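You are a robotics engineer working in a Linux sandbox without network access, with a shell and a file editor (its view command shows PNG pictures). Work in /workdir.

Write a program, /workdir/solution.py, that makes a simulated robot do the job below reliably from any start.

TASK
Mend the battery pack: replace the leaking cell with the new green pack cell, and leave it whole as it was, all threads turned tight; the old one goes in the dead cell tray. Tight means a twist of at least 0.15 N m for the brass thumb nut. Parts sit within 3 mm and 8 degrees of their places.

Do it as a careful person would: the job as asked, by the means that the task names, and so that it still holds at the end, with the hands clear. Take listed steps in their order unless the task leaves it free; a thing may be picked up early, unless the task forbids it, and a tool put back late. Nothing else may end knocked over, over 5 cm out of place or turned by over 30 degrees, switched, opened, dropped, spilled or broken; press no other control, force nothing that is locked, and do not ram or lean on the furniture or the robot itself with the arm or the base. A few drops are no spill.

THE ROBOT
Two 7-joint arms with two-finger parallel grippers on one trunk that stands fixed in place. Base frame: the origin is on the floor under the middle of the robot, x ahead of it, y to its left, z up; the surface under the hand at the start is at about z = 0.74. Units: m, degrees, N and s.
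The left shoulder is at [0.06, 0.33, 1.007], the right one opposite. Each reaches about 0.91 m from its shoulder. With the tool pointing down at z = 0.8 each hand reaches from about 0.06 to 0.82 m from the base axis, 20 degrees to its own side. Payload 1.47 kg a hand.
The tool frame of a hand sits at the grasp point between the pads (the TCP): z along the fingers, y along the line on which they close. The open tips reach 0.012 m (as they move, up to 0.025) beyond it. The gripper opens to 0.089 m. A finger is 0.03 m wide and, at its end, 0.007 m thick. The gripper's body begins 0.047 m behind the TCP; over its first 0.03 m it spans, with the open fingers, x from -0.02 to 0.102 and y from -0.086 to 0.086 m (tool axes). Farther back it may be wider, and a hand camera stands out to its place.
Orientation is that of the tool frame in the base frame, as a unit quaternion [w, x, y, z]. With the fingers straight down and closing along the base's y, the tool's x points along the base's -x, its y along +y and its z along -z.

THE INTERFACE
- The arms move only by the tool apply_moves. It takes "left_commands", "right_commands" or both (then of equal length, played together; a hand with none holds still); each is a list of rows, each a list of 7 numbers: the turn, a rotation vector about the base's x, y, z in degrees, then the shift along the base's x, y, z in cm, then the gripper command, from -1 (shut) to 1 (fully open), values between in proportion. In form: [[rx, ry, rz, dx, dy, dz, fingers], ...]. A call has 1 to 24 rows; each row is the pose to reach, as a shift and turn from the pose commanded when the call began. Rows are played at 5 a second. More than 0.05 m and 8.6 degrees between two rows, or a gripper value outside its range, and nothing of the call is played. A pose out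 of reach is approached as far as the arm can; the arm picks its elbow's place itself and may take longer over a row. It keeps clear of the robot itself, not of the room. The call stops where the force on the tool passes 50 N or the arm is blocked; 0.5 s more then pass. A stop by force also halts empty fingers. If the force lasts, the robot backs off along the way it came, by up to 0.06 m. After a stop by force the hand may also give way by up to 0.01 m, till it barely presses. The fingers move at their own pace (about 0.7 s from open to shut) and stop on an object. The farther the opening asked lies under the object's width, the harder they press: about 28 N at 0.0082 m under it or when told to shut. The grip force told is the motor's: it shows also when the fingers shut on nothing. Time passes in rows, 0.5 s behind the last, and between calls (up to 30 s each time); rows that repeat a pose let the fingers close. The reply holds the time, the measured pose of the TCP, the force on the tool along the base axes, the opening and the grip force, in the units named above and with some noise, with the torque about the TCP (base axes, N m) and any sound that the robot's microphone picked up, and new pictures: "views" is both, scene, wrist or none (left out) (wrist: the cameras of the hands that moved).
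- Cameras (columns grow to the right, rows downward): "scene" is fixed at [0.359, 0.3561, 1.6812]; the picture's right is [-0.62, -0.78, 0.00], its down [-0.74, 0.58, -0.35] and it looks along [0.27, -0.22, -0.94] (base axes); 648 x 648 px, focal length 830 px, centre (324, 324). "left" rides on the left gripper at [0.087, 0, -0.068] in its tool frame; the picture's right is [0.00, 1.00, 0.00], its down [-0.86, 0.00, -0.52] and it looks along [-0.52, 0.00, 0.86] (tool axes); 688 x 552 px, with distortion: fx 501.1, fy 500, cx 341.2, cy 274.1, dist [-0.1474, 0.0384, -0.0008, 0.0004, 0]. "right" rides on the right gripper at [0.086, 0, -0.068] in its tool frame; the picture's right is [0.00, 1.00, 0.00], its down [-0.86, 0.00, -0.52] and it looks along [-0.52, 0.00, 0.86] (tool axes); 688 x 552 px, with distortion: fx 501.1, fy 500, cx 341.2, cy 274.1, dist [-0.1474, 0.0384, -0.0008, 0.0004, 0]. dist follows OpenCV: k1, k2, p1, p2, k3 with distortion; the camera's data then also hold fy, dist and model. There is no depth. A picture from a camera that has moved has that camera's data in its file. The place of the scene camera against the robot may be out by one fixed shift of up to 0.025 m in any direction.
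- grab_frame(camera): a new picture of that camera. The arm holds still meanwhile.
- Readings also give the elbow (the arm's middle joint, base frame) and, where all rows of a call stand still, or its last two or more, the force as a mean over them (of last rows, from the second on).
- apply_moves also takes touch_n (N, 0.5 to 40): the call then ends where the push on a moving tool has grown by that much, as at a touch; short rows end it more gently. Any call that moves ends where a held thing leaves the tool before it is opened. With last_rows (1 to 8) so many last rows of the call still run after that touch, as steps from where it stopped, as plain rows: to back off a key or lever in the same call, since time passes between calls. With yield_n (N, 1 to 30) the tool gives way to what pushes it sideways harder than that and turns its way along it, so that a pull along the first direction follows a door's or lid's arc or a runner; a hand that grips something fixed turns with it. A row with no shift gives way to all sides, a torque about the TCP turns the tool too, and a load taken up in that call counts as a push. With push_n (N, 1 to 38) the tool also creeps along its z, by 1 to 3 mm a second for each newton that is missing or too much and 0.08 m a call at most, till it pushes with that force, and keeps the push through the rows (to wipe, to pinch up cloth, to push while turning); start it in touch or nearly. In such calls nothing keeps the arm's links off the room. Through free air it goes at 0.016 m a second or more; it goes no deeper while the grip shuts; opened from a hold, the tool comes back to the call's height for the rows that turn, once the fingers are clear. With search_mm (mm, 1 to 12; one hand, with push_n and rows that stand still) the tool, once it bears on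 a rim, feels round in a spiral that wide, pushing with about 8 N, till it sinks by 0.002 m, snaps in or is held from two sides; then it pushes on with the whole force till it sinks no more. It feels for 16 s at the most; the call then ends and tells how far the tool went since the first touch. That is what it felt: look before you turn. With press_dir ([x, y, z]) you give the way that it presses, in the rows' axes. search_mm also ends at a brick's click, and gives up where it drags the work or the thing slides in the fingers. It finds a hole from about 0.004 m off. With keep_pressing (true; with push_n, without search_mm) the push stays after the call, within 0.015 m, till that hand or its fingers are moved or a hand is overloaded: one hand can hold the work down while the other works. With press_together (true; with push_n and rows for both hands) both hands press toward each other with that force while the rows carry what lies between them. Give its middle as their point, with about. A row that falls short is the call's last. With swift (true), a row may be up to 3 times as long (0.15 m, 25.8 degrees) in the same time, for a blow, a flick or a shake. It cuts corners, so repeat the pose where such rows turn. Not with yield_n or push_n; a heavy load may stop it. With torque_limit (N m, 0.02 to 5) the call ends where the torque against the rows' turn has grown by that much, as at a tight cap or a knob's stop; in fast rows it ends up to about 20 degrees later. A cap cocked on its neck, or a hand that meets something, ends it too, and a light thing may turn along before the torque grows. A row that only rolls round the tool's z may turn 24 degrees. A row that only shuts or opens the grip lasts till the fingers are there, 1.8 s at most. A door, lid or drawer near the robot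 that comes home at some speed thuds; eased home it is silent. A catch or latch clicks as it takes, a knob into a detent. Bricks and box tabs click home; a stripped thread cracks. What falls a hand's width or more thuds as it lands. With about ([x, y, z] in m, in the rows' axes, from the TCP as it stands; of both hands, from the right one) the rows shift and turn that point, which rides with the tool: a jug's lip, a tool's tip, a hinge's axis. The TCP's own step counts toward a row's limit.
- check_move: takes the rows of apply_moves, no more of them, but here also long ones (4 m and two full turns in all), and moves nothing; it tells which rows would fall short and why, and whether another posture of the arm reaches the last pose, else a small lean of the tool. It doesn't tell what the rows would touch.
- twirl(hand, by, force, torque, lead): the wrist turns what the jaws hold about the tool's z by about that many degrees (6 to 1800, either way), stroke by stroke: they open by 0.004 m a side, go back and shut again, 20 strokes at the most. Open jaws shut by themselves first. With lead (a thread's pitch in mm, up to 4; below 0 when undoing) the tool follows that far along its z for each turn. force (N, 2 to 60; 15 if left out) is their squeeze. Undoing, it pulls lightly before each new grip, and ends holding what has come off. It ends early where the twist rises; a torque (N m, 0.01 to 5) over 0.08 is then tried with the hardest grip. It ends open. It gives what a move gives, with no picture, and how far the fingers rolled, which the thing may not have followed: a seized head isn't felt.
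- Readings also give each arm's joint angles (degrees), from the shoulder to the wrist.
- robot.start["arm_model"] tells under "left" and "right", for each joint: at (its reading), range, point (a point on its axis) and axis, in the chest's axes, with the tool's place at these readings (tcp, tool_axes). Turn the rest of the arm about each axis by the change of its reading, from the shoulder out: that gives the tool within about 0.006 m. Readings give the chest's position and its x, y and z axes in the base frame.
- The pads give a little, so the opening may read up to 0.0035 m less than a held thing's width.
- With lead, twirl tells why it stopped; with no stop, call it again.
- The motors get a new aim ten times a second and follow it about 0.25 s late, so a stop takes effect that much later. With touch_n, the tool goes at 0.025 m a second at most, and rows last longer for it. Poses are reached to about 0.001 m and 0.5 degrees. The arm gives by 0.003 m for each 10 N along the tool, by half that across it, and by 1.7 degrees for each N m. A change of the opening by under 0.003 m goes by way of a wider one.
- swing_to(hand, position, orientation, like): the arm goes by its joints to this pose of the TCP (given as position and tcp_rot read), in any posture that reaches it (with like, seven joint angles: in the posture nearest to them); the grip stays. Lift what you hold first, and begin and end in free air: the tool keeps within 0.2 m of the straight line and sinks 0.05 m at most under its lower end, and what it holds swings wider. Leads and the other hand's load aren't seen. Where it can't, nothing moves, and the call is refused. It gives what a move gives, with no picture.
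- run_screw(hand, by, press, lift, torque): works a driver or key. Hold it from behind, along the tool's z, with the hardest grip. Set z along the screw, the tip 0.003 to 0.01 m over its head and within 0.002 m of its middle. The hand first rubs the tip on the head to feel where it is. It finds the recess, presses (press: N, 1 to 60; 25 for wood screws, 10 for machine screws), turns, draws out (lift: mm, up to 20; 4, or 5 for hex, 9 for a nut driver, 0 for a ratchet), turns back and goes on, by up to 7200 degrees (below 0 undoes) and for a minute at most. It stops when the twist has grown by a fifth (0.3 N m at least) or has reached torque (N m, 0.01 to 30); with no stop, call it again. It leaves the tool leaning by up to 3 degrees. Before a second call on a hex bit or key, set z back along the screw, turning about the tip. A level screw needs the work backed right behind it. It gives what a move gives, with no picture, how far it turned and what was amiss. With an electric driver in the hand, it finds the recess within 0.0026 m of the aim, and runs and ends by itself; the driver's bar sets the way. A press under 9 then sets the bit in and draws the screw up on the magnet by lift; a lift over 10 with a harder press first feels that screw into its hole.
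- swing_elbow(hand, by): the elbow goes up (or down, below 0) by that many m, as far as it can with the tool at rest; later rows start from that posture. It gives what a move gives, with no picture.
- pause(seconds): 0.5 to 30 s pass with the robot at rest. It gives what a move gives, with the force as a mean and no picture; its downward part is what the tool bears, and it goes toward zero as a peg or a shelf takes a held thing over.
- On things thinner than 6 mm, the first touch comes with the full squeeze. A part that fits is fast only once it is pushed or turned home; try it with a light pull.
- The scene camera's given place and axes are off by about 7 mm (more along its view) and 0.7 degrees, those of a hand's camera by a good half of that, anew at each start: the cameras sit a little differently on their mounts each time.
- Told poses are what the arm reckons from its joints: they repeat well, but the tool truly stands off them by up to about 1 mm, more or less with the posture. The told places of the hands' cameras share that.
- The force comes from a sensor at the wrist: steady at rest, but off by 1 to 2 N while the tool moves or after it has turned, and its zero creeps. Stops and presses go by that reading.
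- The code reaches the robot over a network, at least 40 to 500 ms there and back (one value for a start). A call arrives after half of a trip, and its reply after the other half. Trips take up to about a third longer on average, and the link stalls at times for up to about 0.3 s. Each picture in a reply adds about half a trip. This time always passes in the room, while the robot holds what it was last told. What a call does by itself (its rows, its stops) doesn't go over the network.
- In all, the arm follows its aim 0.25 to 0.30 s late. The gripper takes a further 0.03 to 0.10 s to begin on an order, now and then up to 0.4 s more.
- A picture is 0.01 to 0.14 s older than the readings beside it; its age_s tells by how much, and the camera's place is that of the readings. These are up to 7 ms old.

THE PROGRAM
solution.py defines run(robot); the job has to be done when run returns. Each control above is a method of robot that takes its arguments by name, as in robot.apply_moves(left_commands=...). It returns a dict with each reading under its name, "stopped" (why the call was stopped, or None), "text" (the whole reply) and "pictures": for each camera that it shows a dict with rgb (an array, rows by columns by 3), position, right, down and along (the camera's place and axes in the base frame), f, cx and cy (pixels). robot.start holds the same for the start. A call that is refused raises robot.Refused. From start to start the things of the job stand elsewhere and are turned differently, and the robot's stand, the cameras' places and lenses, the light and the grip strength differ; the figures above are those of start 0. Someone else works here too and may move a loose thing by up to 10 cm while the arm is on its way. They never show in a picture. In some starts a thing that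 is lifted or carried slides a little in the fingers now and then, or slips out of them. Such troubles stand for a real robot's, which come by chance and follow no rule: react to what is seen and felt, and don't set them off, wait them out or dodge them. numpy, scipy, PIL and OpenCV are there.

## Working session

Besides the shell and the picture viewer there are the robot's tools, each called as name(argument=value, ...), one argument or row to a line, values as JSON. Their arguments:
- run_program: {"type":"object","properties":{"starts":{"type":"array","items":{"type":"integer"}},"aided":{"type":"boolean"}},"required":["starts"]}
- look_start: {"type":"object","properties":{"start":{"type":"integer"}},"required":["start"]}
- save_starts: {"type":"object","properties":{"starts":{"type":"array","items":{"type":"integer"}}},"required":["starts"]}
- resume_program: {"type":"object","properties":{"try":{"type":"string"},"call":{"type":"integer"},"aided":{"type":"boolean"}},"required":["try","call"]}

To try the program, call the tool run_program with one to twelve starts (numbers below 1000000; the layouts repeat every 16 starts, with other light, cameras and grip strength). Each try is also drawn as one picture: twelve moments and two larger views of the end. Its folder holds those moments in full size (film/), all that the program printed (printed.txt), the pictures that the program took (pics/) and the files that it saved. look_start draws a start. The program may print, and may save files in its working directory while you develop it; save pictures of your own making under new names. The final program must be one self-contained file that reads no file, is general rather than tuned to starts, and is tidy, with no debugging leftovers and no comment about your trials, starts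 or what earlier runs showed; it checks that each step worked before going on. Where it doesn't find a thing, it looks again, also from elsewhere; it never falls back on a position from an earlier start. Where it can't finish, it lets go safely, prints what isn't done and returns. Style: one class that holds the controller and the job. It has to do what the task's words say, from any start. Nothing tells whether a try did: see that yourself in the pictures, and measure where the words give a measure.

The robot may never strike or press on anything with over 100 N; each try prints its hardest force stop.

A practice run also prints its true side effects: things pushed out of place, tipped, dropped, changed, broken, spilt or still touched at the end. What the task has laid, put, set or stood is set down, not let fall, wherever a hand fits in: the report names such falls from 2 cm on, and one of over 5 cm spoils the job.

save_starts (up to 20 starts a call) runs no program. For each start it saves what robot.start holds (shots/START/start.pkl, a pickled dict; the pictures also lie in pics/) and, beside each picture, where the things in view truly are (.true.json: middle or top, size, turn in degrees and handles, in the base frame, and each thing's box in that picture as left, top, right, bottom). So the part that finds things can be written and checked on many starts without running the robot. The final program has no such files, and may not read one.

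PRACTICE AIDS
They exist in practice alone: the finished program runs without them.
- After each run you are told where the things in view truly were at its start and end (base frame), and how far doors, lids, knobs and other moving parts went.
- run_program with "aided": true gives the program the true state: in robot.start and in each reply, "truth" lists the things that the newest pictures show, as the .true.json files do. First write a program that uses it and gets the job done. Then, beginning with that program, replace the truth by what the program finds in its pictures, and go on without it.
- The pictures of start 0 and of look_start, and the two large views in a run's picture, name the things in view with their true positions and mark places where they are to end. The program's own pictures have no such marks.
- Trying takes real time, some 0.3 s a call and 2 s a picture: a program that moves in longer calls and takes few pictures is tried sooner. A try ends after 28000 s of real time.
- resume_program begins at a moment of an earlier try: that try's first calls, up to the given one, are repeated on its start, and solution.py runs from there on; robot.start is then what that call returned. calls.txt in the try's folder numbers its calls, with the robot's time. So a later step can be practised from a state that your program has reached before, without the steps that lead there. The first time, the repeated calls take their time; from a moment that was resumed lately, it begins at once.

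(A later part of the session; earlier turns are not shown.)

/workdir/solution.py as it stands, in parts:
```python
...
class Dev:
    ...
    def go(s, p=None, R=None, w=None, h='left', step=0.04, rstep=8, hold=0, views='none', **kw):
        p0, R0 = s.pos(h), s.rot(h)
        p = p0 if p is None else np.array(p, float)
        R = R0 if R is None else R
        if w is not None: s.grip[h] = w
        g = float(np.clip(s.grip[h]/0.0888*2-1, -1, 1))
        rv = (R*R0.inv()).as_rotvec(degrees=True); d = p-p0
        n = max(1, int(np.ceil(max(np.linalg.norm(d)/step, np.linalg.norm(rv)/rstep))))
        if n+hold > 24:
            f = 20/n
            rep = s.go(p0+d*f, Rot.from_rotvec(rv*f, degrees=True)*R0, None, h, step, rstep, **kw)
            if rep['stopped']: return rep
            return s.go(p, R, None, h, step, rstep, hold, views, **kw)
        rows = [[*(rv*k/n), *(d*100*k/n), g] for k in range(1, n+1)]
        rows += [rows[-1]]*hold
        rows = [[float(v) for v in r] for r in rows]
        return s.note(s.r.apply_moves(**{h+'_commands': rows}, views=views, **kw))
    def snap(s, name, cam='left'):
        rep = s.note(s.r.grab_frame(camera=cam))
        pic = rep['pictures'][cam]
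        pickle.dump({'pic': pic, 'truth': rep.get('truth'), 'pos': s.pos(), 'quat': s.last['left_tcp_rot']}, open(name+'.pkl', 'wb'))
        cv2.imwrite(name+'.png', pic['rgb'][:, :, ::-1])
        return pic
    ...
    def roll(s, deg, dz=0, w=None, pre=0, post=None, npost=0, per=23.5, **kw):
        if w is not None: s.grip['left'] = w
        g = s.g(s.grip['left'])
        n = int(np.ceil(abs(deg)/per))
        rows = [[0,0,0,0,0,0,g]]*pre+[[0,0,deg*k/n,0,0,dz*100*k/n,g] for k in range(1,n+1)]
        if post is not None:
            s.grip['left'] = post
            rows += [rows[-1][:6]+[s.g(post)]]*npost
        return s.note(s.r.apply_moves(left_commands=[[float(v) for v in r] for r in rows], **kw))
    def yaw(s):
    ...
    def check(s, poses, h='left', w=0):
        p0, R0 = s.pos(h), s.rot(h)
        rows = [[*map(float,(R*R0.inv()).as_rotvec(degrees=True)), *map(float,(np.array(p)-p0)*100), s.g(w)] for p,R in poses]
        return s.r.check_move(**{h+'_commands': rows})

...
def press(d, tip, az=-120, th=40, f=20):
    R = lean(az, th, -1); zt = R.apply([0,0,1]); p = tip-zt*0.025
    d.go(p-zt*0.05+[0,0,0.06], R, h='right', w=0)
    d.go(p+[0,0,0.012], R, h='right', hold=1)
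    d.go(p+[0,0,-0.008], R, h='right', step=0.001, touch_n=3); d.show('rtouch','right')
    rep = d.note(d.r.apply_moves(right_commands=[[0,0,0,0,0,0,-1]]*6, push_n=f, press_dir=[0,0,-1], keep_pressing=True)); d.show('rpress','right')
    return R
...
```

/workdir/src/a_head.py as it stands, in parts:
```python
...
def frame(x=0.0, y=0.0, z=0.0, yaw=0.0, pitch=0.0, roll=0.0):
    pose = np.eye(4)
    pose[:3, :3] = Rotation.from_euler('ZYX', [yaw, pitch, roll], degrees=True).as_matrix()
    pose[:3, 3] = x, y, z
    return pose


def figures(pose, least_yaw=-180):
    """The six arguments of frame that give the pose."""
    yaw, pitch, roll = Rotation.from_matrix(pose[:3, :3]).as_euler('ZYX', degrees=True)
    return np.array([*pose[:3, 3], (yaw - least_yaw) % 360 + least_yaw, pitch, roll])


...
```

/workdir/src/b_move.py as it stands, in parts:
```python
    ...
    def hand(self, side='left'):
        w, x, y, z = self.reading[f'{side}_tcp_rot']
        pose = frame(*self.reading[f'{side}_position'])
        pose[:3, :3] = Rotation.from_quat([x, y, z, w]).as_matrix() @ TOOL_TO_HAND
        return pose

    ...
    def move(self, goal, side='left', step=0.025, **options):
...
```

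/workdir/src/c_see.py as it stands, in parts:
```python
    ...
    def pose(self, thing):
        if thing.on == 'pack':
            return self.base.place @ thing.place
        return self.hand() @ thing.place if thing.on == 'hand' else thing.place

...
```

```bash
cd /workdir; cat > build.py <<'E'
"""build.py [tail]: joins src/*.py into solution.py; with a tail, the dev class and that tail's run()."""
import sys, glob
parts = [open(f).read() for f in sorted(glob.glob('/workdir/src/[a-y]_*.py'))]
text = '\n'.join(p.rstrip('\n') + '\n' for p in parts)
open('/workdir/dev/core.py', 'w').write(text)
if len(sys.argv) > 1:
    if sys.argv[1] != 'core':
        text += '\n\n' + open('/workdir/dev/devclass.py').read() + '\n\n' + open(f'/workdir/dev/tail_{sys.argv[1]}.py').read()
        open('/workdir/solution.py', 'w').write(text)
else:
    open('/workdir/solution.py', 'w').write(text + '\n\n' + open('/workdir/src/z_run.py').read())
compile(text, 'solution.py', 'exec')
print(len(text.split('\n')), 'lines')
E
cat > dev/devclass.py <<'E'
import pickle, time, traceback, os, sys, zlib


def fmt(pose):
    f = figures(pose)
    return f'[{f[0]:.4f} {f[1]:.4f} {f[2]:.4f} | {f[3]:.1f} {f[4]:.1f} {f[5]:.1f}]'


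class Dev(PackMender):
    def __init__(self, robot):
        super().__init__(robot)
        self.log = open('log.txt', 'w', buffering=1)
        self.calls = 0
        self.shots = 0
        self.cpu = time.process_time()

    def say(self, *words):
        print(*words, file=self.log)

    def who(self):
        names, f = [], sys._getframe(2)
        while f and len(names) < 5:
            if f.f_code.co_name not in ('call', 'play', '<genexpr>', '<listcomp>', 'run', 'snap', 'fit'):
                names.append(f.f_code.co_name)
            f = f.f_back
        return '<'.join(names[:4])

    def call(self, control, **arguments):
        spent = time.process_time() - self.cpu
        try:
            reply = super().call(control, **arguments)
        except self.robot.Refused as error:
            self.say('REFUSED', control, error)
            raise
        self.cpu = time.process_time()
        self.calls += 1
        side = 'right' if 'right_commands' in arguments and 'left_commands' not in arguments else 'left'
        opts = {k: (len(v) if 'commands' in k else v) for k, v in arguments.items()}
        r = self.reading
        if control == 'check_move':
            self.say(f'{self.calls} check', reply['text'][:300].replace('\n', ' | '))
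        elif control != 'grab_frame':
            self.say(f"{self.calls} t={r['time_s']} {self.who()} {control if control != 'apply_moves' else ''}{list(opts.values())} {side[0]}{fmt(self.hand(side))} F{r[side + '_force']} T{r[side + '_torque'][2]} w{r[side + '_grip_width']}"
                     + (f" j7={r['left_joint angles'][6]}" if side == 'left' else '') + (f' cpu{spent:.1f}' if spent > 1 else '')
                     + (f" HEARD {reply['heard']}" if reply.get('heard') else '') + (f" STOP {reply['stopped'][:(30 if 'asked' in reply['stopped'] else 200)]}" if reply.get('stopped') else ''))
        return reply

    def snap(self):
        view = super().snap()
        self.shots += 1
        view.number = self.shots
        meta = {k: v for k, v in vars(view).items() if k not in ('rgb', 'mixes')}
        meta.update(truth=self.reading.get('truth'), hand=self.hand(), call=self.calls, state=self.state(small=True))
        os.makedirs('v', exist_ok=True)
        pickle.dump(meta, open(f'v/{self.shots:03d}.pkl', 'wb'))
        cv2.imwrite(f'v/{self.shots:03d}.png', view.rgb[..., ::-1].astype(np.uint8))
        self.say(f'{self.calls} VIEW {self.shots} {self.who()}')
        return view

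    def fit(self, things, views, slack, *args, **options):
        before = self.pose(things[0]) if things[0].on else None
        result = super().fit(things, views, slack, *args, **options)
        self.say(f"   fit {things[0].name}({things[0].on}) v{[v.number for v in views]} {fmt(result.pose)} sup {result.support:.2f} seen {result.seen:.2f}",
                 '' if before is None else 'd ' + fmt(inv(before) @ result.pose))
        return result

    def state(self, small=False):
        skip = ('robot', 'log', 'cpu', 'reading', 'calls', 'shots') + (('room', 'ground', 'views') if small else ())
        return zlib.compress(pickle.dumps({k: v for k, v in vars(self).items() if k not in skip}))
E
cat > dev/tail_survey.py <<'E'
def run(robot):
    d = Dev(robot)
    try:
        d.move(RIGHT_REST, 'right')
        p = LOOKOUTS[0]
        x, y, z, w = Rotation.from_matrix(p[:3, :3] @ TOOL_TO_HAND).as_quat()
        d.call('swing_to', hand='left', position=p[:3, 3].tolist(), orientation=[w, x, y, z], like=[-60, -35, 40, 120, 20, 90, 150])
        d.say(d.reading['left_joint angles'], d.reading['left_elbow'])
        for lookout in LOOKOUTS:
            d.move(lookout, step=0.04)
            d.snap()
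            d.say(d.reading['left_joint angles'], d.reading['left_elbow'])
        truth = [t for t in d.reading['truth'] + robot.start['truth'] if t['name'] == 'battery pack cover'][0]
        c = truth['centre']
        for yaw in (-270, -180, -90, 0):
            d.move(frame(c[0], c[1], 0.92, yaw) @ frame(-0.01), step=0.04)
            d.snap()
            d.say(d.reading['left_joint angles'], d.reading['left_elbow'])
    except Exception:
        d.say(traceback.format_exc()); print(traceback.format_exc())
E
python build.py survey
```

```text
662 lines
```

run_program(
  starts=[0,1,2,3,4,5,6,7,8,9,10,11],
  aided=true,
)

```text
start 0: the program ran to its end; ended at 37 s after 22 calls; force stops 0; side effects: none; picture: runs/021_start0/film.png
truly, at the start (base frame, m): battery pack base middle [0.539, 0.198, 0.776], turned -110.0 degrees; battery pack cover middle [0.539, 0.198, 0.789], turned -110.0 degrees; green pack cell middle [0.57, 0.024, 0.749], turned -68.0 degrees; brass thumb nut middle [0.56, 0.258, 0.809], turned -110.0 degrees; brass thumb nut middle [0.517, 0.138, 0.809], turned -110.0 degrees; dead cell tray top [0.656, 0.395, 0.744], turned 90.0 degrees; battery box switch middle [0.686, -0.119, 0.827], turned to -12.0 degrees (shut -12.0, open 12.0); yellow rig plug middle [0.569, -0.094, 0.745], turned 90.0 degrees; yellow banana lead middle [0.458, -0.12, 0.742]; yellow rig plug middle [0.569, -0.146, 0.745], turned 90.0 degrees; battery box middle [0.716, -0.12, 0.782], turned -90.0 degrees; black rig plug middle [0.577, -0.204, 0.745], turned 90.0 degrees; black banana lead middle [0.466, -0.23, 0.742]; black rig plug middle [0.577, -0.256, 0.745], turned 90.0 degrees; ammeter middle [0.716, -0.252, 0.802], turned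 -90.0 degrees; spare cell holder middle [0.666, 0.27, 0.749], turned -90.0 degrees
truly, at the end (base frame, m): battery pack base middle [0.539, 0.198, 0.776], turned -110.0 degrees; battery pack cover middle [0.539, 0.198, 0.789], turned -110.0 degrees; green pack cell middle [0.57, 0.024, 0.749], turned -68.0 degrees; brass thumb nut middle [0.56, 0.258, 0.809], turned -110.0 degrees; brass thumb nut middle [0.517, 0.138, 0.809], turned -110.0 degrees; dead cell tray top [0.656, 0.395, 0.744], turned 90.0 degrees; spare cell holder middle [0.666, 0.27, 0.749], turned -90.0 degrees; dead cell tray middle [0.656, 0.395, 0.752], turned -90.0 degrees; yellow rig plug middle [0.569, -0.094, 0.745], turned 90.0 degrees; battery pack leaflet middle [0.871, 0.185, 0.873], turned -81.0 degrees; battery box switch middle [0.686, -0.119, 0.827], turned to -12.0 degrees (shut -12.0, open 12.0); yellow banana lead middle [0.458, -0.12, 0.742]; black banana lead middle [0.466, -0.23, 0.742]; yellow rig plug middle [0.569, -0.146, 0.745], turned 90.0 degrees; battery box middle [0.716, -0.12, 0.782], turned -90.0 degrees; red rig plug middle [0.573, -0.315, 0.745], turned 90.0 degrees
truly, parts that move: battery box switch turns from -12 (shut) to 12 (open) degrees: -12 at the start, -12 to -12 on the way, -12 at the end

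start 1: the program ran to its end; ended at 35 s after 22 calls; force stops 0; side effects: none; picture: runs/021_start1/film.png
truly, at the start (base frame, m): battery pack base middle [0.553, 0.197, 0.776], turned -121.0 degrees; battery pack cover middle [0.553, 0.197, 0.789], turned -121.0 degrees; green pack cell middle [0.554, 0.044, 0.749], turned -82.0 degrees; brass thumb nut middle [0.586, 0.252, 0.809], turned -121.0 degrees; brass thumb nut middle [0.52, 0.142, 0.809], turned -121.0 degrees; dead cell tray top [0.706, 0.395, 0.744], turned 90.0 degrees; yellow banana lead middle [0.508, -0.12, 0.742]; yellow rig plug middle [0.619, -0.094, 0.745], turned 90.0 degrees; battery box switch middle [0.736, -0.119, 0.827], turned to -12.0 degrees (shut -12.0, open 12.0); yellow rig plug middle [0.619, -0.146, 0.745], turned 90.0 degrees; black banana lead middle [0.516, -0.23, 0.742]; black rig plug middle [0.627, -0.204, 0.745], turned 90.0 degrees; dead cell tray middle [0.706, 0.395, 0.752], turned -90.0 degrees; spare cell holder middle [0.716, 0.27, 0.749], turned -90.0 degrees
truly, at the end (base frame, m): battery pack base middle [0.553, 0.197, 0.776], turned -121.0 degrees; battery pack cover middle [0.553, 0.197, 0.789], turned -121.0 degrees; green pack cell middle [0.554, 0.044, 0.749], turned -82.0 degrees; brass thumb nut middle [0.586, 0.252, 0.809], turned -121.0 degrees; brass thumb nut middle [0.52, 0.142, 0.809], turned -121.0 degrees; dead cell tray top [0.706, 0.395, 0.744], turned 90.0 degrees; spare cell holder middle [0.716, 0.27, 0.749], turned -90.0 degrees; dead cell tray middle [0.706, 0.395, 0.752], turned -90.0 degrees; yellow rig plug middle [0.619, -0.094, 0.745], turned 90.0 degrees; yellow banana lead middle [0.508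, -0.12, 0.742]; battery box switch middle [0.736, -0.119, 0.827], turned to -12.0 degrees (shut -12.0, open 12.0); battery pack leaflet middle [0.92, 0.223, 0.873], turned -105.0 degrees; yellow rig plug middle [0.619, -0.146, 0.745], turned 90.0 degrees; black banana lead middle [0.516, -0.23, 0.742]; battery box middle [0.766, -0.12, 0.782], turned -90.0 degrees; red rig plug middle [0.623, -0.315, 0.745], turned 90.0 degrees
truly, parts that move: battery box switch turns from -12 (shut) to 12 (open) degrees: -12 at the start, -12 to -12 on the way, -12 at the end

start 2: the program ran to its end; ended at 33 s after 22 calls; force stops 0; side effects: none; picture: runs/021_start2/film.png
truly, at the start (base frame, m): battery pack base middle [0.459, 0.239, 0.776], turned -100.0 degrees; battery pack cover middle [0.459, 0.239, 0.789], turned -100.0 degrees; green pack cell middle [0.581, 0.16, 0.749], turned -85.0 degrees; brass thumb nut middle [0.471, 0.302, 0.809], turned -100.0 degrees; brass thumb nut middle [0.448, 0.176, 0.809], turned -100.0 degrees; dead cell tray top [0.606, 0.445, 0.744], turned 90.0 degrees; yellow banana lead middle [0.408, -0.07, 0.742]; yellow rig plug middle [0.519, -0.044, 0.745], turned 90.0 degrees; battery box switch middle [0.636, -0.069, 0.827], turned to -12.0 degrees (shut -12.0, open 12.0); yellow rig plug middle [0.519, -0.096, 0.745], turned 90.0 degrees; black banana lead middle [0.416, -0.18, 0.742]; black rig plug middle [0.527, -0.154, 0.745], turned 90.0 degrees; battery box middle [0.666, -0.07, 0.782], turned -90.0 degrees; black rig plug middle [0.527, -0.206, 0.745], turned 90.0 degrees; dead cell tray middle [0.606, 0.445, 0.752], turned -90.0 degrees; ammeter middle [0.666, -0.202, 0.802], turned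 -90.0 degrees
truly, at the end (base frame, m): battery pack base middle [0.459, 0.239, 0.776], turned -100.0 degrees; battery pack cover middle [0.459, 0.239, 0.789], turned -100.0 degrees; green pack cell middle [0.581, 0.16, 0.749], turned -85.0 degrees; brass thumb nut middle [0.471, 0.302, 0.809], turned -100.0 degrees; brass thumb nut middle [0.448, 0.176, 0.809], turned -100.0 degrees; dead cell tray top [0.606, 0.445, 0.744], turned 90.0 degrees; spare cell holder middle [0.616, 0.32, 0.749], turned -90.0 degrees; dead cell tray middle [0.606, 0.445, 0.752], turned -90.0 degrees; yellow rig plug middle [0.519, -0.044, 0.745], turned 90.0 degrees; yellow banana lead middle [0.408, -0.07, 0.742]; battery pack leaflet middle [0.81, 0.28, 0.873], turned -87.0 degrees; battery box switch middle [0.636, -0.069, 0.827], turned to -12.0 degrees (shut -12.0, open 12.0); yellow rig plug middle [0.519, -0.096, 0.745], turned 90.0 degrees; black banana lead middle [0.416, -0.18, 0.742]; red rig plug middle [0.523, -0.265, 0.745], turned 90.0 degrees; battery box middle [0.666, -0.07, 0.782], turned -90.0 degrees
truly, parts that move: battery box switch turns from -12 (shut) to 12 (open) degrees: -12 at the start, -12 to -12 on the way, -12 at the end

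start 3: the program ran to its end; ended at 21 s after 15 calls; force stops 0; side effects: none; picture: runs/021_start3/film.png
truly, at the start (base frame, m): battery pack base middle [0.666, 0.07, 0.776], turned -42.0 degrees; battery pack cover middle [0.666, 0.07, 0.789], turned -42.0 degrees; green pack cell middle [0.56, 0.21, 0.749], turned -159.0 degrees; brass thumb nut middle [0.618, 0.113, 0.809], turned -42.0 degrees; brass thumb nut middle [0.714, 0.028, 0.809], turned -42.0 degrees; dead cell tray top [0.656, 0.395, 0.744], turned 90.0 degrees; yellow banana lead middle [0.458, -0.12, 0.742]; yellow rig plug middle [0.569, -0.094, 0.745], turned 90.0 degrees; yellow rig plug middle [0.569, -0.146, 0.745], turned 90.0 degrees; black banana lead middle [0.466, -0.23, 0.742]; battery box switch middle [0.686, -0.119, 0.827], turned to -12.0 degrees (shut -12.0, open 12.0); black rig plug middle [0.577, -0.204, 0.745], turned 90.0 degrees; black rig plug middle [0.577, -0.256, 0.745], turned 90.0 degrees; battery box middle [0.716, -0.12, 0.782], turned -90.0 degrees; red rig plug middle [0.573, -0.315, 0.745], turned 90.0 degrees; ammeter middle [0.716, -0.252, 0.802], turned -90.0 degrees
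truly, at the end (base frame, m): battery pack base middle [0.666, 0.07, 0.776], turned -42.0 degrees; battery pack cover middle [0.666, 0.07, 0.789], turned -42.0 degrees; green pack cell middle [0.56, 0.21, 0.749], turned -159.0 degrees; brass thumb nut middle [0.618, 0.113, 0.809], turned -42.0 degrees; brass thumb nut middle [0.714, 0.028, 0.809], turned -42.0 degrees; dead cell tray top [0.656, 0.395, 0.744], turned 90.0 degrees; spare cell holder middle [0.666, 0.27, 0.749], turned -90.0 degrees; dead cell tray middle [0.656, 0.395, 0.752], turned -90.0 degrees; battery pack leaflet middle [0.92, 0.184, 0.873], turned -91.0 degrees; battery box switch middle [0.686, -0.119, 0.827], turned to -12.0 degrees (shut -12.0, open 12.0); yellow rig plug middle [0.569, -0.094, 0.745], turned 90.0 degrees; black banana lead middle [0.466, -0.23, 0.742]; battery box middle [0.716, -0.12, 0.782], turned -90.0 degrees; red rig plug middle [0.573, -0.315, 0.745], turned 90.0 degrees; yellow rig plug middle [0.569, -0.146, 0.745], turned 90.0 degrees; yellow banana lead middle [0.458, -0.12, 0.742]
truly, parts that move: battery box switch turns from -12 (shut) to 12 (open) degrees: -12 at the start, -12 to -12 on the way, -12 at the end
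Traceback (most recent call last):
  File "solution.py", line 657, in run
    d.move(frame(c[0], c[1], 0.92, yaw) @ frame(-0.01), step=0.04)
    ~~~~~~^^^^^^^^^^^^^^^^^^^^^^^^^^^^^^^^^^^^^^^^^^^^^^^^^^^^^^^^
  File "solution.py", line 250, in move
    if self.play(self.steps_to((path + [goal])[:24], side), side, **options):
       ~~~~~~~~~^^^^^^^^^^^^^^^^^^^^^^^^^^^^^^^^^^^^^^^^^^^^^^^^^^^^^^^^^^^^
  File "solution.py", line 244, in play
    raise RuntimeError(stopped)
RuntimeError: stopped in row 8 (left hand): the arm was blocked; the commanded pose is now the measured one

start 4: the program ran to its end; ended at 36 s after 22 calls; force stops 0; side effects: none; picture: runs/021_start4/film.png
truly, at the start (base frame, m): battery pack base middle [0.437, 0.313, 0.776], turned -91.0 degrees; battery pack cover middle [0.437, 0.313, 0.789], turned -91.0 degrees; green pack cell middle [0.613, 0.268, 0.749], turned 105.0 degrees; brass thumb nut middle [0.439, 0.377, 0.809], turned -91.0 degrees; brass thumb nut middle [0.436, 0.249, 0.809], turned -91.0 degrees; dead cell tray top [0.606, 0.495, 0.744], turned 90.0 degrees; yellow banana lead middle [0.408, -0.02, 0.742]; yellow rig plug middle [0.519, 0.006, 0.745], turned 90.0 degrees; battery box switch middle [0.636, -0.019, 0.827], turned to -12.0 degrees (shut -12.0, open 12.0); yellow rig plug middle [0.519, -0.046, 0.745], turned 90.0 degrees; black banana lead middle [0.416, -0.13, 0.742]; black rig plug middle [0.527, -0.104, 0.745], turned 90.0 degrees; dead cell tray middle [0.606, 0.495, 0.752], turned -90.0 degrees; black rig plug middle [0.527, -0.156, 0.745], turned 90.0 degrees; spare cell holder middle [0.616, 0.37, 0.749], turned -90.0 degrees; battery box middle [0.666, -0.02, 0.782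], turned -90.0 degrees
truly, at the end (base frame, m): battery pack base middle [0.437, 0.313, 0.776], turned -91.0 degrees; battery pack cover middle [0.437, 0.313, 0.789], turned -91.0 degrees; green pack cell middle [0.613, 0.268, 0.749], turned 105.0 degrees; brass thumb nut middle [0.439, 0.377, 0.809], turned -91.0 degrees; brass thumb nut middle [0.436, 0.249, 0.809], turned -91.0 degrees; dead cell tray top [0.606, 0.495, 0.744], turned 90.0 degrees; spare cell holder middle [0.616, 0.37, 0.749], turned -90.0 degrees; dead cell tray middle [0.606, 0.495, 0.752], turned -90.0 degrees; yellow rig plug middle [0.519, 0.006, 0.745], turned 90.0 degrees; yellow banana lead middle [0.408, -0.02, 0.742]; battery box switch middle [0.636, -0.019, 0.827], turned to -12.0 degrees (shut -12.0, open 12.0); yellow rig plug middle [0.519, -0.046, 0.745], turned 90.0 degrees; red rig plug middle [0.523, -0.215, 0.745], turned 90.0 degrees; battery pack leaflet middle [0.836, 0.289, 0.873], turned -91.0 degrees; black banana lead middle [0.416, -0.13, 0.742]; battery box middle [0.666, -0.02, 0.782], turned -90.0 degrees
truly, parts that move: battery box switch turns from -12 (shut) to 12 (open) degrees: -12 at the start, -12 to -12 on the way, -12 at the end

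start 5: the program ran to its end; ended at 43 s after 22 calls; force stops 0; side effects: none; picture: runs/021_start5/film.png
truly, at the start (base frame, m): battery pack base middle [0.536, 0.157, 0.776], turned -71.0 degrees; battery pack cover middle [0.536, 0.157, 0.789], turned -71.0 degrees; green pack cell middle [0.734, 0.218, 0.752], turned -68.0 degrees; brass thumb nut middle [0.516, 0.217, 0.809], turned -71.0 degrees; brass thumb nut middle [0.557, 0.096, 0.809], turned -71.0 degrees; dead cell tray top [0.706, 0.445, 0.744], turned 90.0 degrees; yellow banana lead middle [0.508, -0.07, 0.742]; black banana lead middle [0.516, -0.18, 0.742]; yellow rig plug middle [0.619, -0.044, 0.745], turned 90.0 degrees; yellow rig plug middle [0.619, -0.096, 0.745], turned 90.0 degrees; black rig plug middle [0.627, -0.154, 0.745], turned 90.0 degrees; battery box switch middle [0.736, -0.069, 0.827], turned to -12.0 degrees (shut -12.0, open 12.0); black rig plug middle [0.627, -0.206, 0.745], turned 90.0 degrees
truly, at the end (base frame, m): battery pack base middle [0.536, 0.157, 0.776], turned -71.0 degrees; battery pack cover middle [0.536, 0.157, 0.789], turned -71.0 degrees; green pack cell middle [0.734, 0.218, 0.752], turned -68.0 degrees; brass thumb nut middle [0.516, 0.217, 0.809], turned -71.0 degrees; brass thumb nut middle [0.557, 0.096, 0.809], turned -71.0 degrees; dead cell tray top [0.706, 0.445, 0.744], turned 90.0 degrees; spare cell holder middle [0.686, 0.214, 0.749], turned -113.0 degrees; yellow rig plug middle [0.619, -0.044, 0.745], turned 90.0 degrees; yellow banana lead middle [0.508, -0.07, 0.742]; yellow rig plug middle [0.619, -0.096, 0.745], turned 90.0 degrees; battery box switch middle [0.736, -0.069, 0.827], turned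 to -12.0 degrees (shut -12.0, open 12.0); battery box middle [0.766, -0.07, 0.782], turned -90.0 degrees; black rig plug middle [0.627, -0.154, 0.745], turned 90.0 degrees; dead cell tray middle [0.706, 0.445, 0.752], turned -90.0 degrees; black banana lead middle [0.516, -0.18, 0.742]; black rig plug middle [0.627, -0.206, 0.745], turned 90.0 degrees
truly, parts that move: battery box switch turns from -12 (shut) to 12 (open) degrees: -12 at the start, -12 to -12 on the way, -12 at the end

start 6: the program ran to its end; ended at 41 s after 22 calls; force stops 0; side effects: none; picture: runs/021_start6/film.png
truly, at the start (base frame, m): battery pack base middle [0.446, 0.224, 0.776], turned -126.0 degrees; battery pack cover middle [0.446, 0.224, 0.789], turned -126.0 degrees; green pack cell middle [0.425, 0.392, 0.749], turned 170.0 degrees; brass thumb nut middle [0.483, 0.276, 0.809], turned -126.0 degrees; brass thumb nut middle [0.408, 0.172, 0.809], turned -126.0 degrees; dead cell tray top [0.506, 0.545, 0.744], turned 90.0 degrees; battery box switch middle [0.536, 0.031, 0.827], turned to -12.0 degrees (shut -12.0, open 12.0); battery box middle [0.566, 0.03, 0.782], turned -90.0 degrees; ammeter middle [0.566, -0.102, 0.802], turned -90.0 degrees; yellow rig plug middle [0.419, 0.004, 0.745], turned 90.0 degrees; black rig plug middle [0.427, -0.054, 0.745], turned 90.0 degrees; yellow rig plug middle [0.419, 0.056, 0.745], turned 90.0 degrees; black rig plug middle [0.427, -0.106, 0.745], turned 90.0 degrees; red rig plug middle [0.423, -0.165, 0.745], turned 90.0 degrees; yellow banana lead middle [0.308, 0.03, 0.742]; black banana lead middle [0.316, -0.08, 0.742]
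truly, at the end (base frame, m): battery pack base middle [0.446, 0.224, 0.776], turned -126.0 degrees; battery pack cover middle [0.446, 0.224, 0.789], turned -126.0 degrees; green pack cell middle [0.425, 0.392, 0.749], turned 170.0 degrees; brass thumb nut middle [0.483, 0.276, 0.809], turned -126.0 degrees; brass thumb nut middle [0.408, 0.172, 0.809], turned -126.0 degrees; dead cell tray top [0.506, 0.545, 0.744], turned 90.0 degrees; battery box switch middle [0.536, 0.031, 0.827], turned to -12.0 degrees (shut -12.0, open 12.0); yellow rig plug middle [0.419, 0.056, 0.745], turned 90.0 degrees; battery box middle [0.566, 0.03, 0.782], turned -90.0 degrees; spare cell holder middle [0.516, 0.42, 0.749], turned -90.0 degrees; yellow banana lead middle [0.308, 0.03, 0.742]; black rig plug middle [0.427, -0.054, 0.745], turned 90.0 degrees; battery pack leaflet middle [0.759, 0.269, 0.873], turned -87.0 degrees; ammeter middle [0.566, -0.102, 0.802], turned -90.0 degrees; black banana lead middle [0.316, -0.08, 0.742]; dead cell tray middle [0.506, 0.545, 0.752], turned -90.0 degrees
truly, parts that move: battery box switch turns from -12 (shut) to 12 (open) degrees: -12 at the start, -12 to -12 on the way, -12 at the end

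start 7: the program ran to its end; ended at 35 s after 22 calls; force stops 0; side effects: none; picture: runs/021_start7/film.png
truly, at the start (base frame, m): battery pack base middle [0.488, 0.126, 0.776], turned -109.0 degrees; battery pack cover middle [0.488, 0.126, 0.789], turned -109.0 degrees; green pack cell middle [0.662, 0.376, 0.749], turned -146.0 degrees; brass thumb nut middle [0.509, 0.187, 0.809], turned -109.0 degrees; brass thumb nut middle [0.467, 0.066, 0.809], turned -109.0 degrees; dead cell tray top [0.556, 0.445, 0.744], turned 90.0 degrees; dead cell tray middle [0.556, 0.445, 0.752], turned -90.0 degrees; spare cell holder middle [0.566, 0.32, 0.749], turned -90.0 degrees; battery box switch middle [0.586, -0.069, 0.827], turned to -12.0 degrees (shut -12.0, open 12.0); yellow banana lead middle [0.358, -0.07, 0.742]; yellow rig plug middle [0.469, -0.044, 0.745], turned 90.0 degrees; yellow rig plug middle [0.469, -0.096, 0.745], turned 90.0 degrees; black rig plug middle [0.477, -0.154, 0.745], turned 90.0 degrees; black banana lead middle [0.366, -0.18, 0.742]; battery box middle [0.616, -0.07, 0.782], turned -90.0 degrees; black rig plug middle [0.477, -0.206, 0.745], turned 90.0 degrees
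truly, at the end (base frame, m): battery pack base middle [0.488, 0.126, 0.776], turned -109.0 degrees; battery pack cover middle [0.488, 0.126, 0.789], turned -109.0 degrees; green pack cell middle [0.662, 0.376, 0.749], turned -146.0 degrees; brass thumb nut middle [0.509, 0.187, 0.809], turned -109.0 degrees; brass thumb nut middle [0.467, 0.066, 0.809], turned -109.0 degrees; dead cell tray top [0.556, 0.445, 0.744], turned 90.0 degrees; battery box switch middle [0.586, -0.069, 0.827], turned to -12.0 degrees (shut -12.0, open 12.0); yellow rig plug middle [0.469, -0.044, 0.745], turned 90.0 degrees; battery box middle [0.616, -0.07, 0.782], turned -90.0 degrees; spare cell holder middle [0.566, 0.32, 0.749], turned -90.0 degrees; yellow rig plug middle [0.469, -0.096, 0.745], turned 90.0 degrees; yellow banana lead middle [0.358, -0.07, 0.742]; black rig plug middle [0.477, -0.154, 0.745], turned 90.0 degrees; battery pack leaflet middle [0.822, 0.212, 0.873], turned -91.0 degrees; black banana lead middle [0.366, -0.18, 0.742]; dead cell tray middle [0.556, 0.445, 0.752], turned -90.0 degrees
truly, parts that move: battery box switch turns from -12 (shut) to 12 (open) degrees: -12 at the start, -12 to -12 on the way, -12 at the end

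start 8: the program ran to its end; ended at 36 s after 22 calls; force stops 0; side effects: none; picture: runs/021_start8/film.png
truly, at the start (base frame, m): battery pack base middle [0.632, 0.18, 0.776], turned -61.0 degrees; battery pack cover middle [0.632, 0.18, 0.789], turned -61.0 degrees; green pack cell middle [0.363, 0.14, 0.749], turned -64.0 degrees; brass thumb nut middle [0.602, 0.236, 0.809], turned -61.0 degrees; brass thumb nut middle [0.663, 0.124, 0.809], turned -61.0 degrees; dead cell tray top [0.606, 0.495, 0.744], turned 90.0 degrees; battery box switch middle [0.636, -0.019, 0.827], turned to -12.0 degrees (shut -12.0, open 12.0); yellow rig plug middle [0.519, -0.046, 0.745], turned 90.0 degrees; yellow rig plug middle [0.519, 0.006, 0.745], turned 90.0 degrees; yellow banana lead middle [0.408, -0.02, 0.742]; black rig plug middle [0.527, -0.104, 0.745], turned 90.0 degrees; black banana lead middle [0.416, -0.13, 0.742]; black rig plug middle [0.527, -0.156, 0.745], turned 90.0 degrees; battery box middle [0.666, -0.02, 0.782], turned -90.0 degrees; ammeter middle [0.666, -0.152, 0.802], turned -90.0 degrees; red rig plug middle [0.523, -0.215, 0.745], turned 90.0 degrees
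truly, at the end (base frame, m): battery pack base middle [0.632, 0.18, 0.776], turned -61.0 degrees; battery pack cover middle [0.632, 0.18, 0.789], turned -61.0 degrees; brass thumb nut middle [0.602, 0.236, 0.809], turned -61.0 degrees; brass thumb nut middle [0.663, 0.124, 0.809], turned -61.0 degrees; dead cell tray top [0.606, 0.495, 0.744], turned 90.0 degrees; battery box switch middle [0.636, -0.019, 0.827], turned to -12.0 degrees (shut -12.0, open 12.0); battery box middle [0.666, -0.02, 0.782], turned -90.0 degrees; battery pack leaflet middle [0.856, 0.257, 0.873], turned -88.0 degrees; spare cell holder middle [0.616, 0.37, 0.749], turned -90.0 degrees; yellow rig plug middle [0.519, 0.006, 0.745], turned 90.0 degrees; yellow rig plug middle [0.519, -0.046, 0.745], turned 90.0 degrees; yellow banana lead middle [0.408, -0.02, 0.742]; black rig plug middle [0.527, -0.104, 0.745], turned 90.0 degrees; ammeter middle [0.666, -0.152, 0.802], turned -90.0 degrees; dead cell tray middle [0.606, 0.495, 0.752], turned -90.0 degrees; black rig plug middle [0.527, -0.156, 0.745], turned 90.0 degrees
truly, parts that move: battery box switch turns from -12 (shut) to 12 (open) degrees: -12 at the start, -12 to -12 on the way, -12 at the end

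start 9: the program ran to its end; ended at 41 s after 22 calls; force stops 0; side effects: none; picture: runs/021_start9/film.png
truly, at the start (base frame, m): battery pack base middle [0.553, 0.193, 0.776], turned -94.0 degrees; battery pack cover middle [0.553, 0.193, 0.789], turned -94.0 degrees; green pack cell middle [0.7, 0.086, 0.749], turned -1.0 degrees; brass thumb nut middle [0.557, 0.257, 0.809], turned -94.0 degrees; brass thumb nut middle [0.548, 0.129, 0.809], turned -94.0 degrees; dead cell tray top [0.656, 0.395, 0.744], turned 90.0 degrees; battery box switch middle [0.686, -0.119, 0.827], turned to -12.0 degrees (shut -12.0, open 12.0); yellow rig plug middle [0.569, -0.094, 0.745], turned 90.0 degrees; yellow banana lead middle [0.458, -0.12, 0.742]; yellow rig plug middle [0.569, -0.146, 0.745], turned 90.0 degrees; battery box middle [0.716, -0.12, 0.782], turned -90.0 degrees; black rig plug middle [0.577, -0.204, 0.745], turned 90.0 degrees; black banana lead middle [0.466, -0.23, 0.742]; black rig plug middle [0.577, -0.256, 0.745], turned 90.0 degrees; ammeter middle [0.716, -0.252, 0.802], turned -90.0 degrees; spare cell holder middle [0.666, 0.27, 0.749], turned -90.0 degrees
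truly, at the end (base frame, m): battery pack base middle [0.553, 0.193, 0.776], turned -94.0 degrees; battery pack cover middle [0.553, 0.193, 0.789], turned -94.0 degrees; green pack cell middle [0.7, 0.086, 0.749], turned -1.0 degrees; brass thumb nut middle [0.557, 0.257, 0.809], turned -94.0 degrees; brass thumb nut middle [0.548, 0.129, 0.809], turned -94.0 degrees; dead cell tray top [0.656, 0.395, 0.744], turned 90.0 degrees; spare cell holder middle [0.666, 0.27, 0.749], turned -90.0 degrees; dead cell tray middle [0.656, 0.395, 0.752], turned -90.0 degrees; yellow rig plug middle [0.569, -0.094, 0.745], turned 90.0 degrees; battery pack leaflet middle [0.881, 0.223, 0.873], turned -94.0 degrees; yellow banana lead middle [0.458, -0.12, 0.742]; yellow rig plug middle [0.569, -0.146, 0.745], turned 90.0 degrees; battery box middle [0.716, -0.12, 0.782], turned -90.0 degrees; black banana lead middle [0.466, -0.23, 0.742]; red rig plug middle [0.573, -0.315, 0.745], turned 90.0 degrees; black rig plug middle [0.577, -0.256, 0.745], turned 90.0 degrees
truly, parts that move: battery box switch turns from -12 (shut) to 12 (open) degrees: -12 at the start, -12 to -12 on the way, -12 at the end

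start 10: the program ran to its end; ended at 41 s after 22 calls; force stops 0; side effects: none; picture: runs/021_start10/film.png
truly, at the start (base frame, m): battery pack base middle [0.63, 0.212, 0.776], turned -107.0 degrees; battery pack cover middle [0.63, 0.212, 0.789], turned -107.0 degrees; green pack cell middle [0.718, 0.523, 0.749], turned -163.0 degrees; brass thumb nut middle [0.649, 0.274, 0.809], turned -107.0 degrees; brass thumb nut middle [0.612, 0.151, 0.809], turned -107.0 degrees; dead cell tray top [0.822, 0.213, 0.744], turned 173.0 degrees; yellow banana lead middle [0.558, -0.02, 0.742]; black banana lead middle [0.566, -0.13, 0.742]; yellow rig plug middle [0.669, -0.046, 0.745], turned 90.0 degrees; yellow rig plug middle [0.669, 0.006, 0.745], turned 90.0 degrees; black rig plug middle [0.677, -0.104, 0.745], turned 90.0 degrees; black rig plug middle [0.677, -0.156, 0.745], turned 90.0 degrees
truly, at the end (base frame, m): battery pack base middle [0.63, 0.212, 0.776], turned -107.0 degrees; battery pack cover middle [0.63, 0.212, 0.789], turned -107.0 degrees; green pack cell middle [0.718, 0.523, 0.749], turned -163.0 degrees; brass thumb nut middle [0.649, 0.274, 0.809], turned -107.0 degrees; brass thumb nut middle [0.612, 0.151, 0.809], turned -107.0 degrees; dead cell tray top [0.822, 0.213, 0.744], turned 173.0 degrees; dead cell tray middle [0.822, 0.213, 0.752], turned -7.0 degrees; yellow rig plug middle [0.669, 0.006, 0.745], turned 90.0 degrees; spare cell holder middle [0.766, 0.37, 0.749], turned -90.0 degrees; yellow banana lead middle [0.558, -0.02, 0.742]; battery box switch middle [0.786, -0.019, 0.827], turned to -12.0 degrees (shut -12.0, open 12.0); yellow rig plug middle [0.669, -0.046, 0.745], turned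 90.0 degrees; battery box middle [0.816, -0.02, 0.782], turned -90.0 degrees; black rig plug middle [0.677, -0.104, 0.745], turned 90.0 degrees; black banana lead middle [0.566, -0.13, 0.742]; battery pack leaflet middle [1.013, 0.262, 0.873], turned -87.0 degrees
truly, parts that move: battery box switch turns from -12 (shut) to 12 (open) degrees: -12 at the start, -12 to -12 on the way, -12 at the end

start 11: the program ran to its end; ended at 35 s after 22 calls; force stops 0; side effects: none; picture: runs/021_start11/film.png
truly, at the start (base frame, m): battery pack base middle [0.555, 0.164, 0.776], turned -22.0 degrees; battery pack cover middle [0.555, 0.164, 0.789], turned -22.0 degrees; green pack cell middle [0.731, 0.157, 0.749], turned -133.0 degrees; brass thumb nut middle [0.496, 0.188, 0.809], turned -22.0 degrees; brass thumb nut middle [0.615, 0.14, 0.809], turned -22.0 degrees; dead cell tray top [0.656, 0.445, 0.744], turned 90.0 degrees; yellow banana lead middle [0.458, -0.07, 0.742]; yellow rig plug middle [0.569, -0.044, 0.745], turned 90.0 degrees; yellow rig plug middle [0.569, -0.096, 0.745], turned 90.0 degrees; battery box switch middle [0.686, -0.069, 0.827], turned to -12.0 degrees (shut -12.0, open 12.0); black banana lead middle [0.466, -0.18, 0.742]; black rig plug middle [0.577, -0.154, 0.745], turned 90.0 degrees; black rig plug middle [0.577, -0.206, 0.745], turned 90.0 degrees; battery box middle [0.716, -0.07, 0.782], turned -90.0 degrees; red rig plug middle [0.573, -0.265, 0.745], turned 90.0 degrees; ammeter middle [0.716, -0.202, 0.802], turned -90.0 degrees
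truly, at the end (base frame, m): battery pack base middle [0.555, 0.164, 0.776], turned -22.0 degrees; battery pack cover middle [0.555, 0.164, 0.789], turned -22.0 degrees; green pack cell middle [0.731, 0.157, 0.749], turned -133.0 degrees; brass thumb nut middle [0.496, 0.188, 0.809], turned -22.0 degrees; brass thumb nut middle [0.615, 0.14, 0.809], turned -22.0 degrees; dead cell tray top [0.656, 0.445, 0.744], turned 90.0 degrees; spare cell holder middle [0.666, 0.32, 0.749], turned -90.0 degrees; yellow rig plug middle [0.569, -0.044, 0.745], turned 90.0 degrees; battery box switch middle [0.686, -0.069, 0.827], turned to -12.0 degrees (shut -12.0, open 12.0); yellow banana lead middle [0.458, -0.07, 0.742]; yellow rig plug middle [0.569, -0.096, 0.745], turned 90.0 degrees; battery box middle [0.716, -0.07, 0.782], turned -90.0 degrees; dead cell tray middle [0.656, 0.445, 0.752], turned -90.0 degrees; black rig plug middle [0.577, -0.154, 0.745], turned 90.0 degrees; battery pack leaflet middle [0.902, 0.301, 0.873], turned -93.0 degrees; black banana lead middle [0.466, -0.18, 0.742]
truly, parts that move: battery box switch turns from -12 (shut) to 12 (open) degrees: -12 at the start, -12 to -12 on the way, -12 at the end
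```

```bash
cd /workdir; cut -c1-220 runs/021_start3/log.txt; for i in 0 5 6 9 10; do echo $i; grep '^\[' runs/021_start$i/log.txt; done
```

```text
1 t=3.2 move<<module><_run_code<_run_module_as_main [13] r[0.3294 -0.3603 1.0794 | -0.0 -0.1 0.1] F[0.1, 0.4, -0.2] T-0.01 w0.0888
2 t=4.4 <module><_run_code<_run_module_as_main swing_to['left', [0.42, 0.33, 1.06], [np.float64(-0.13052619222005157), np.float64(0.0), np.float64(0.9914448613738104), np.float64(0.0)], [-60, -35, 40, 120, 20, 90, 150]] 
[-83.3, -34.0, 63.5, 109.6, 23.3, 100.9, 153.7] [0.0899, 0.1808, 1.263]
3 t=5.5 move<<module><_run_code<_run_module_as_main [2] l[0.4207 0.3292 1.0611 | -0.3 15.3 -0.1] F[0.0, -0.2, -0.3] T0.0 w0.0888 j7=154.1
4 VIEW 1 <module><_run_code<_run_module_as_main
[-83.7, -33.3, 64.1, 108.8, 23.1, 101.4, 154.1] [0.0909, 0.184, 1.2639]
5 t=7.8 move<<module><_run_code<_run_module_as_main [8] l[0.4194 0.0801 1.0592 | 0.4 14.8 0.0] F[0.1, 0.1, -0.5] T0.01 w0.0888 j7=172.7
6 VIEW 2 <module><_run_code<_run_module_as_main
[-83.8, -55.7, 70.7, 92.2, 51.7, 119.2, 172.7] [0.0841, 0.094, 1.1868]
7 t=11.2 move<<module><_run_code<_run_module_as_main [13] l[0.5306 0.1401 1.0701 | -90.1 20.1 -0.3] F[0.3, 0.6, 0.8] T-0.01 w0.0888 j7=89.6
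8 VIEW 3 <module><_run_code<_run_module_as_main
[-93.1, -46.1, 88.9, 81.9, 26.3, 97.0, 89.6] [0.124, 0.123, 1.211]
9 t=14.8 move<<module><_run_code<_run_module_as_main [13] l[0.6605 0.0605 1.0707 | -179.9 24.7 0.2] F[-0.3, 1.0, 2.1] T-0.1 w0.0888 j7=9.9
10 VIEW 4 <module><_run_code<_run_module_as_main
[-104.0, -34.2, 112.5, 83.3, 27.7, 58.8, 9.9] [0.1508, 0.1661, 1.238]
11 t=17.3 move<<module><_run_code<_run_module_as_main [8] l[0.6592 0.3297 1.0693 | 179.9 25.1 -0.0] F[0.1, 0.8, 2.0] T-0.09 w0.0888 j7=-14.8
12 VIEW 5 <module><_run_code<_run_module_as_main
[-111.1, -16.1, 103.6, 102.8, 22.7, 49.5, -14.8] [0.1411, 0.262, 1.2851]
13 t=18.9 move<<module><_run_code<_run_module_as_main [4] l[0.5501 0.3198 1.0601 | 180.0 20.1 -0.1] F[0.5, 0.9, 1.4] T-0.09 w0.0888 j7=-19.6
14 VIEW 6 <module><_run_code<_run_module_as_main
[-64.0, -25.6, 55.8, 120.7, 28.5, 56.3, -19.6] [0.055, 0.2211, 1.2838]
15 t=21.2 move<<module><_run_code<_run_module_as_main [13] l[0.6093 0.1898 0.9913 | 134.8 9.9 0.2] F[0.5, 1.3, 1.5] T-0.06 w0.0888 j7=-17.6 STOP stopped in row 8 (left hand): the arm was blocked; the commanded pose is no
Traceback (most recent call last):
  File "solution.py", line 657, in run
    d.move(frame(c[0], c[1], 0.92, yaw) @ frame(-0.01), step=0.04)
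    ~~~~~~^^^^^^^^^^^^^^^^^^^^^^^^^^^^^^^^^^^^^^^^^^^^^^^^^^^^^^^^
  File "solution.py", line 250, in move
    if self.play(self.steps_to((path + [goal])[:24], side), side, **options):
       ~~~~~~~~~^^^^^^^^^^^^^^^^^^^^^^^^^^^^^^^^^^^^^^^^^^^^^^^^^^^^^^^^^^^^
  File "solution.py", line 244, in play
    raise RuntimeError(stopped)
RuntimeError: stopped in row 8 (left hand): the arm was blocked; the commanded pose is now the measured one

0
[-78.0, -28.5, 61.8, 109.9, 19.6, 99.0, 158.1] [0.0812, 0.2049, 1.2762]
[-78.0, -28.5, 62.0, 109.8, 19.5, 99.0, 158.3] [0.0812, 0.2049, 1.2762]
[-84.8, -56.6, 70.3, 91.4, 52.3, 120.4, 172.0] [0.0878, 0.0919, 1.183]
[-92.6, -47.1, 87.5, 82.3, 27.4, 97.1, 89.0] [0.122, 0.119, 1.2079]
[-102.8, -34.9, 111.0, 83.7, 28.4, 58.6, 9.4] [0.149, 0.1619, 1.2361]
[-112.1, -17.2, 104.0, 102.0, 24.3, 50.4, -15.6] [0.144, 0.2571, 1.2829]
[-64.8, -26.0, 56.3, 120.6, 29.1, 56.7, -19.9] [0.0561, 0.2188, 1.2831]
[-44.7, 19.4, 66.6, 113.8, -20.4, 60.0, -58.9] [0.1768, 0.3781, 1.2759]
[-31.6, 14.5, 50.2, 112.7, -13.2, 58.7, 24.6] [0.1711, 0.351, 1.2819]
[-21.5, 9.1, 37.3, 116.1, -6.6, 56.7, 109.1] [0.1531, 0.3331, 1.2899]
[89.9, 41.5, -88.7, 114.4, 44.3, 71.3, 163.9] [0.113, 0.1349, 1.226]
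5
[-84.8, -34.9, 64.0, 109.1, 24.2, 101.8, 153.1] [0.0939, 0.1769, 1.2601]
[-84.5, -34.9, 63.9, 109.2, 24.1, 101.6, 152.7] [0.093, 0.1771, 1.2599]
[-83.1, -53.6, 72.0, 92.1, 50.2, 117.8, 173.9] [0.0819, 0.1002, 1.1941]
[-92.2, -44.1, 90.2, 83.0, 24.2, 95.5, 90.7] [0.1199, 0.1281, 1.217]
[-105.2, -32.1, 115.7, 83.8, 24.0, 57.6, 11.8] [0.152, 0.174, 1.2431]
[-113.6, -14.6, 106.9, 102.6, 20.4, 49.2, -13.1] [0.1419, 0.2689, 1.287]
[-65.6, -26.5, 56.9, 120.6, 29.8, 56.7, -20.8] [0.0561, 0.216, 1.2818]
[-39.2, 23.3, 67.2, 111.2, -24.4, 61.9, -51.3] [0.1951, 0.3779, 1.268]
[-25.8, 16.6, 49.5, 110.6, -14.7, 59.2, 30.0] [0.182, 0.345, 1.278]
[-15.0, 11.1, 35.8, 113.6, -7.6, 57.7, 114.3] [0.1629, 0.326, 1.2861]
[90.8, 31.7, -80.8, 113.6, 35.0, 65.3, 175.2] [0.109, 0.1679, 1.2521]
6
[-83.3, -33.8, 63.5, 109.5, 23.4, 101.0, 153.9] [0.0899, 0.1821, 1.263]
[-83.2, -33.8, 63.4, 109.5, 23.4, 101.0, 153.9] [0.0901, 0.1821, 1.264]
[-84.3, -55.3, 71.2, 91.7, 51.4, 119.5, 172.6] [0.0861, 0.0949, 1.1879]
[-92.8, -45.7, 88.8, 82.3, 26.3, 96.7, 89.5] [0.122, 0.124, 1.2119]
[-103.0, -33.7, 112.1, 84.6, 27.3, 57.3, 10.1] [0.1481, 0.166, 1.2401]
[-111.4, -16.4, 103.7, 102.6, 22.9, 49.8, -14.8] [0.1419, 0.2599, 1.285]
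[-64.0, -25.0, 56.0, 120.3, 27.7, 56.7, -19.1] [0.056, 0.2229, 1.2851]
[-41.4, -16.6, 55.5, 134.6, 16.7, 56.3, -86.7] [0.0468, 0.261, 1.2961]
[-62.0, -27.6, 71.0, 132.3, 30.2, 61.1, -8.4] [0.0469, 0.1998, 1.2749]
[-70.9, -48.5, 72.4, 132.5, 47.8, 73.5, 66.1] [0.0389, 0.1161, 1.2131]
[-75.4, -66.8, 70.0, 132.4, 60.2, 88.1, 148.5] [0.042, 0.064, 1.1392]
9
[-66.5, -20.9, 55.9, 110.4, 13.3, 96.5, 165.1] [0.0691, 0.2417, 1.2909]
[-66.4, -21.1, 55.8, 110.5, 13.4, 96.4, 165.0] [0.069, 0.2409, 1.2911]
[-83.1, -53.2, 72.2, 92.4, 50.3, 117.8, 173.8] [0.0832, 0.101, 1.195]
[-92.8, -44.1, 90.6, 82.3, 24.3, 96.0, 91.2] [0.122, 0.1292, 1.2169]
[-105.0, -31.9, 115.7, 84.2, 23.8, 57.0, 12.0] [0.151, 0.174, 1.2442]
[-112.5, -14.5, 105.8, 102.9, 20.2, 49.0, -13.0] [0.1401, 0.2689, 1.2871]
[-67.7, -28.0, 58.1, 120.5, 31.9, 57.6, -22.1] [0.0579, 0.2089, 1.2789]
[-42.9, 25.2, 67.4, 109.9, -26.5, 62.8, -54.7] [0.1981, 0.392, 1.2641]
[-29.9, 17.8, 49.6, 109.5, -15.6, 59.5, 26.3] [0.1861, 0.3559, 1.276]
[-20.4, 12.6, 37.3, 112.3, -9.0, 58.0, 111.0] [0.169, 0.3371, 1.2841]
[82.3, 26.2, -74.7, 113.2, 28.9, 62.4, 175.2] [0.129, 0.1959, 1.2641]
10
[-84.7, -35.5, 63.6, 109.4, 24.7, 101.7, 152.4] [0.0931, 0.175, 1.2589]
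[-85.1, -35.2, 64.2, 109.0, 24.3, 102.0, 152.6] [0.0941, 0.1759, 1.2591]
[-84.7, -56.4, 70.5, 91.3, 52.1, 120.2, 172.4] [0.0881, 0.092, 1.1841]
[-93.0, -46.9, 88.0, 82.1, 27.3, 97.1, 89.1] [0.123, 0.1199, 1.2089]
[-103.1, -34.7, 111.3, 83.6, 28.4, 58.6, 9.3] [0.1489, 0.163, 1.237]
[-110.9, -16.9, 102.9, 102.7, 23.9, 49.8, -15.3] [0.142, 0.258, 1.284]
[-65.3, -26.3, 56.6, 120.6, 29.5, 56.8, -20.2] [0.0561, 0.2172, 1.282]
[-31.8, 38.9, 59.8, 90.6, -35.3, 71.3, -55.9] [0.2579, 0.399, 1.2182]
[-22.7, 32.9, 44.2, 89.6, -24.5, 67.4, 26.3] [0.2499, 0.3701, 1.2331]
[-13.4, 26.1, 29.5, 93.7, -13.9, 64.0, 109.9] [0.2309, 0.3441, 1.2502]
[52.8, 31.1, -50.9, 95.2, 26.2, 66.3, 175.2] [0.2011, 0.2111, 1.2409]
```

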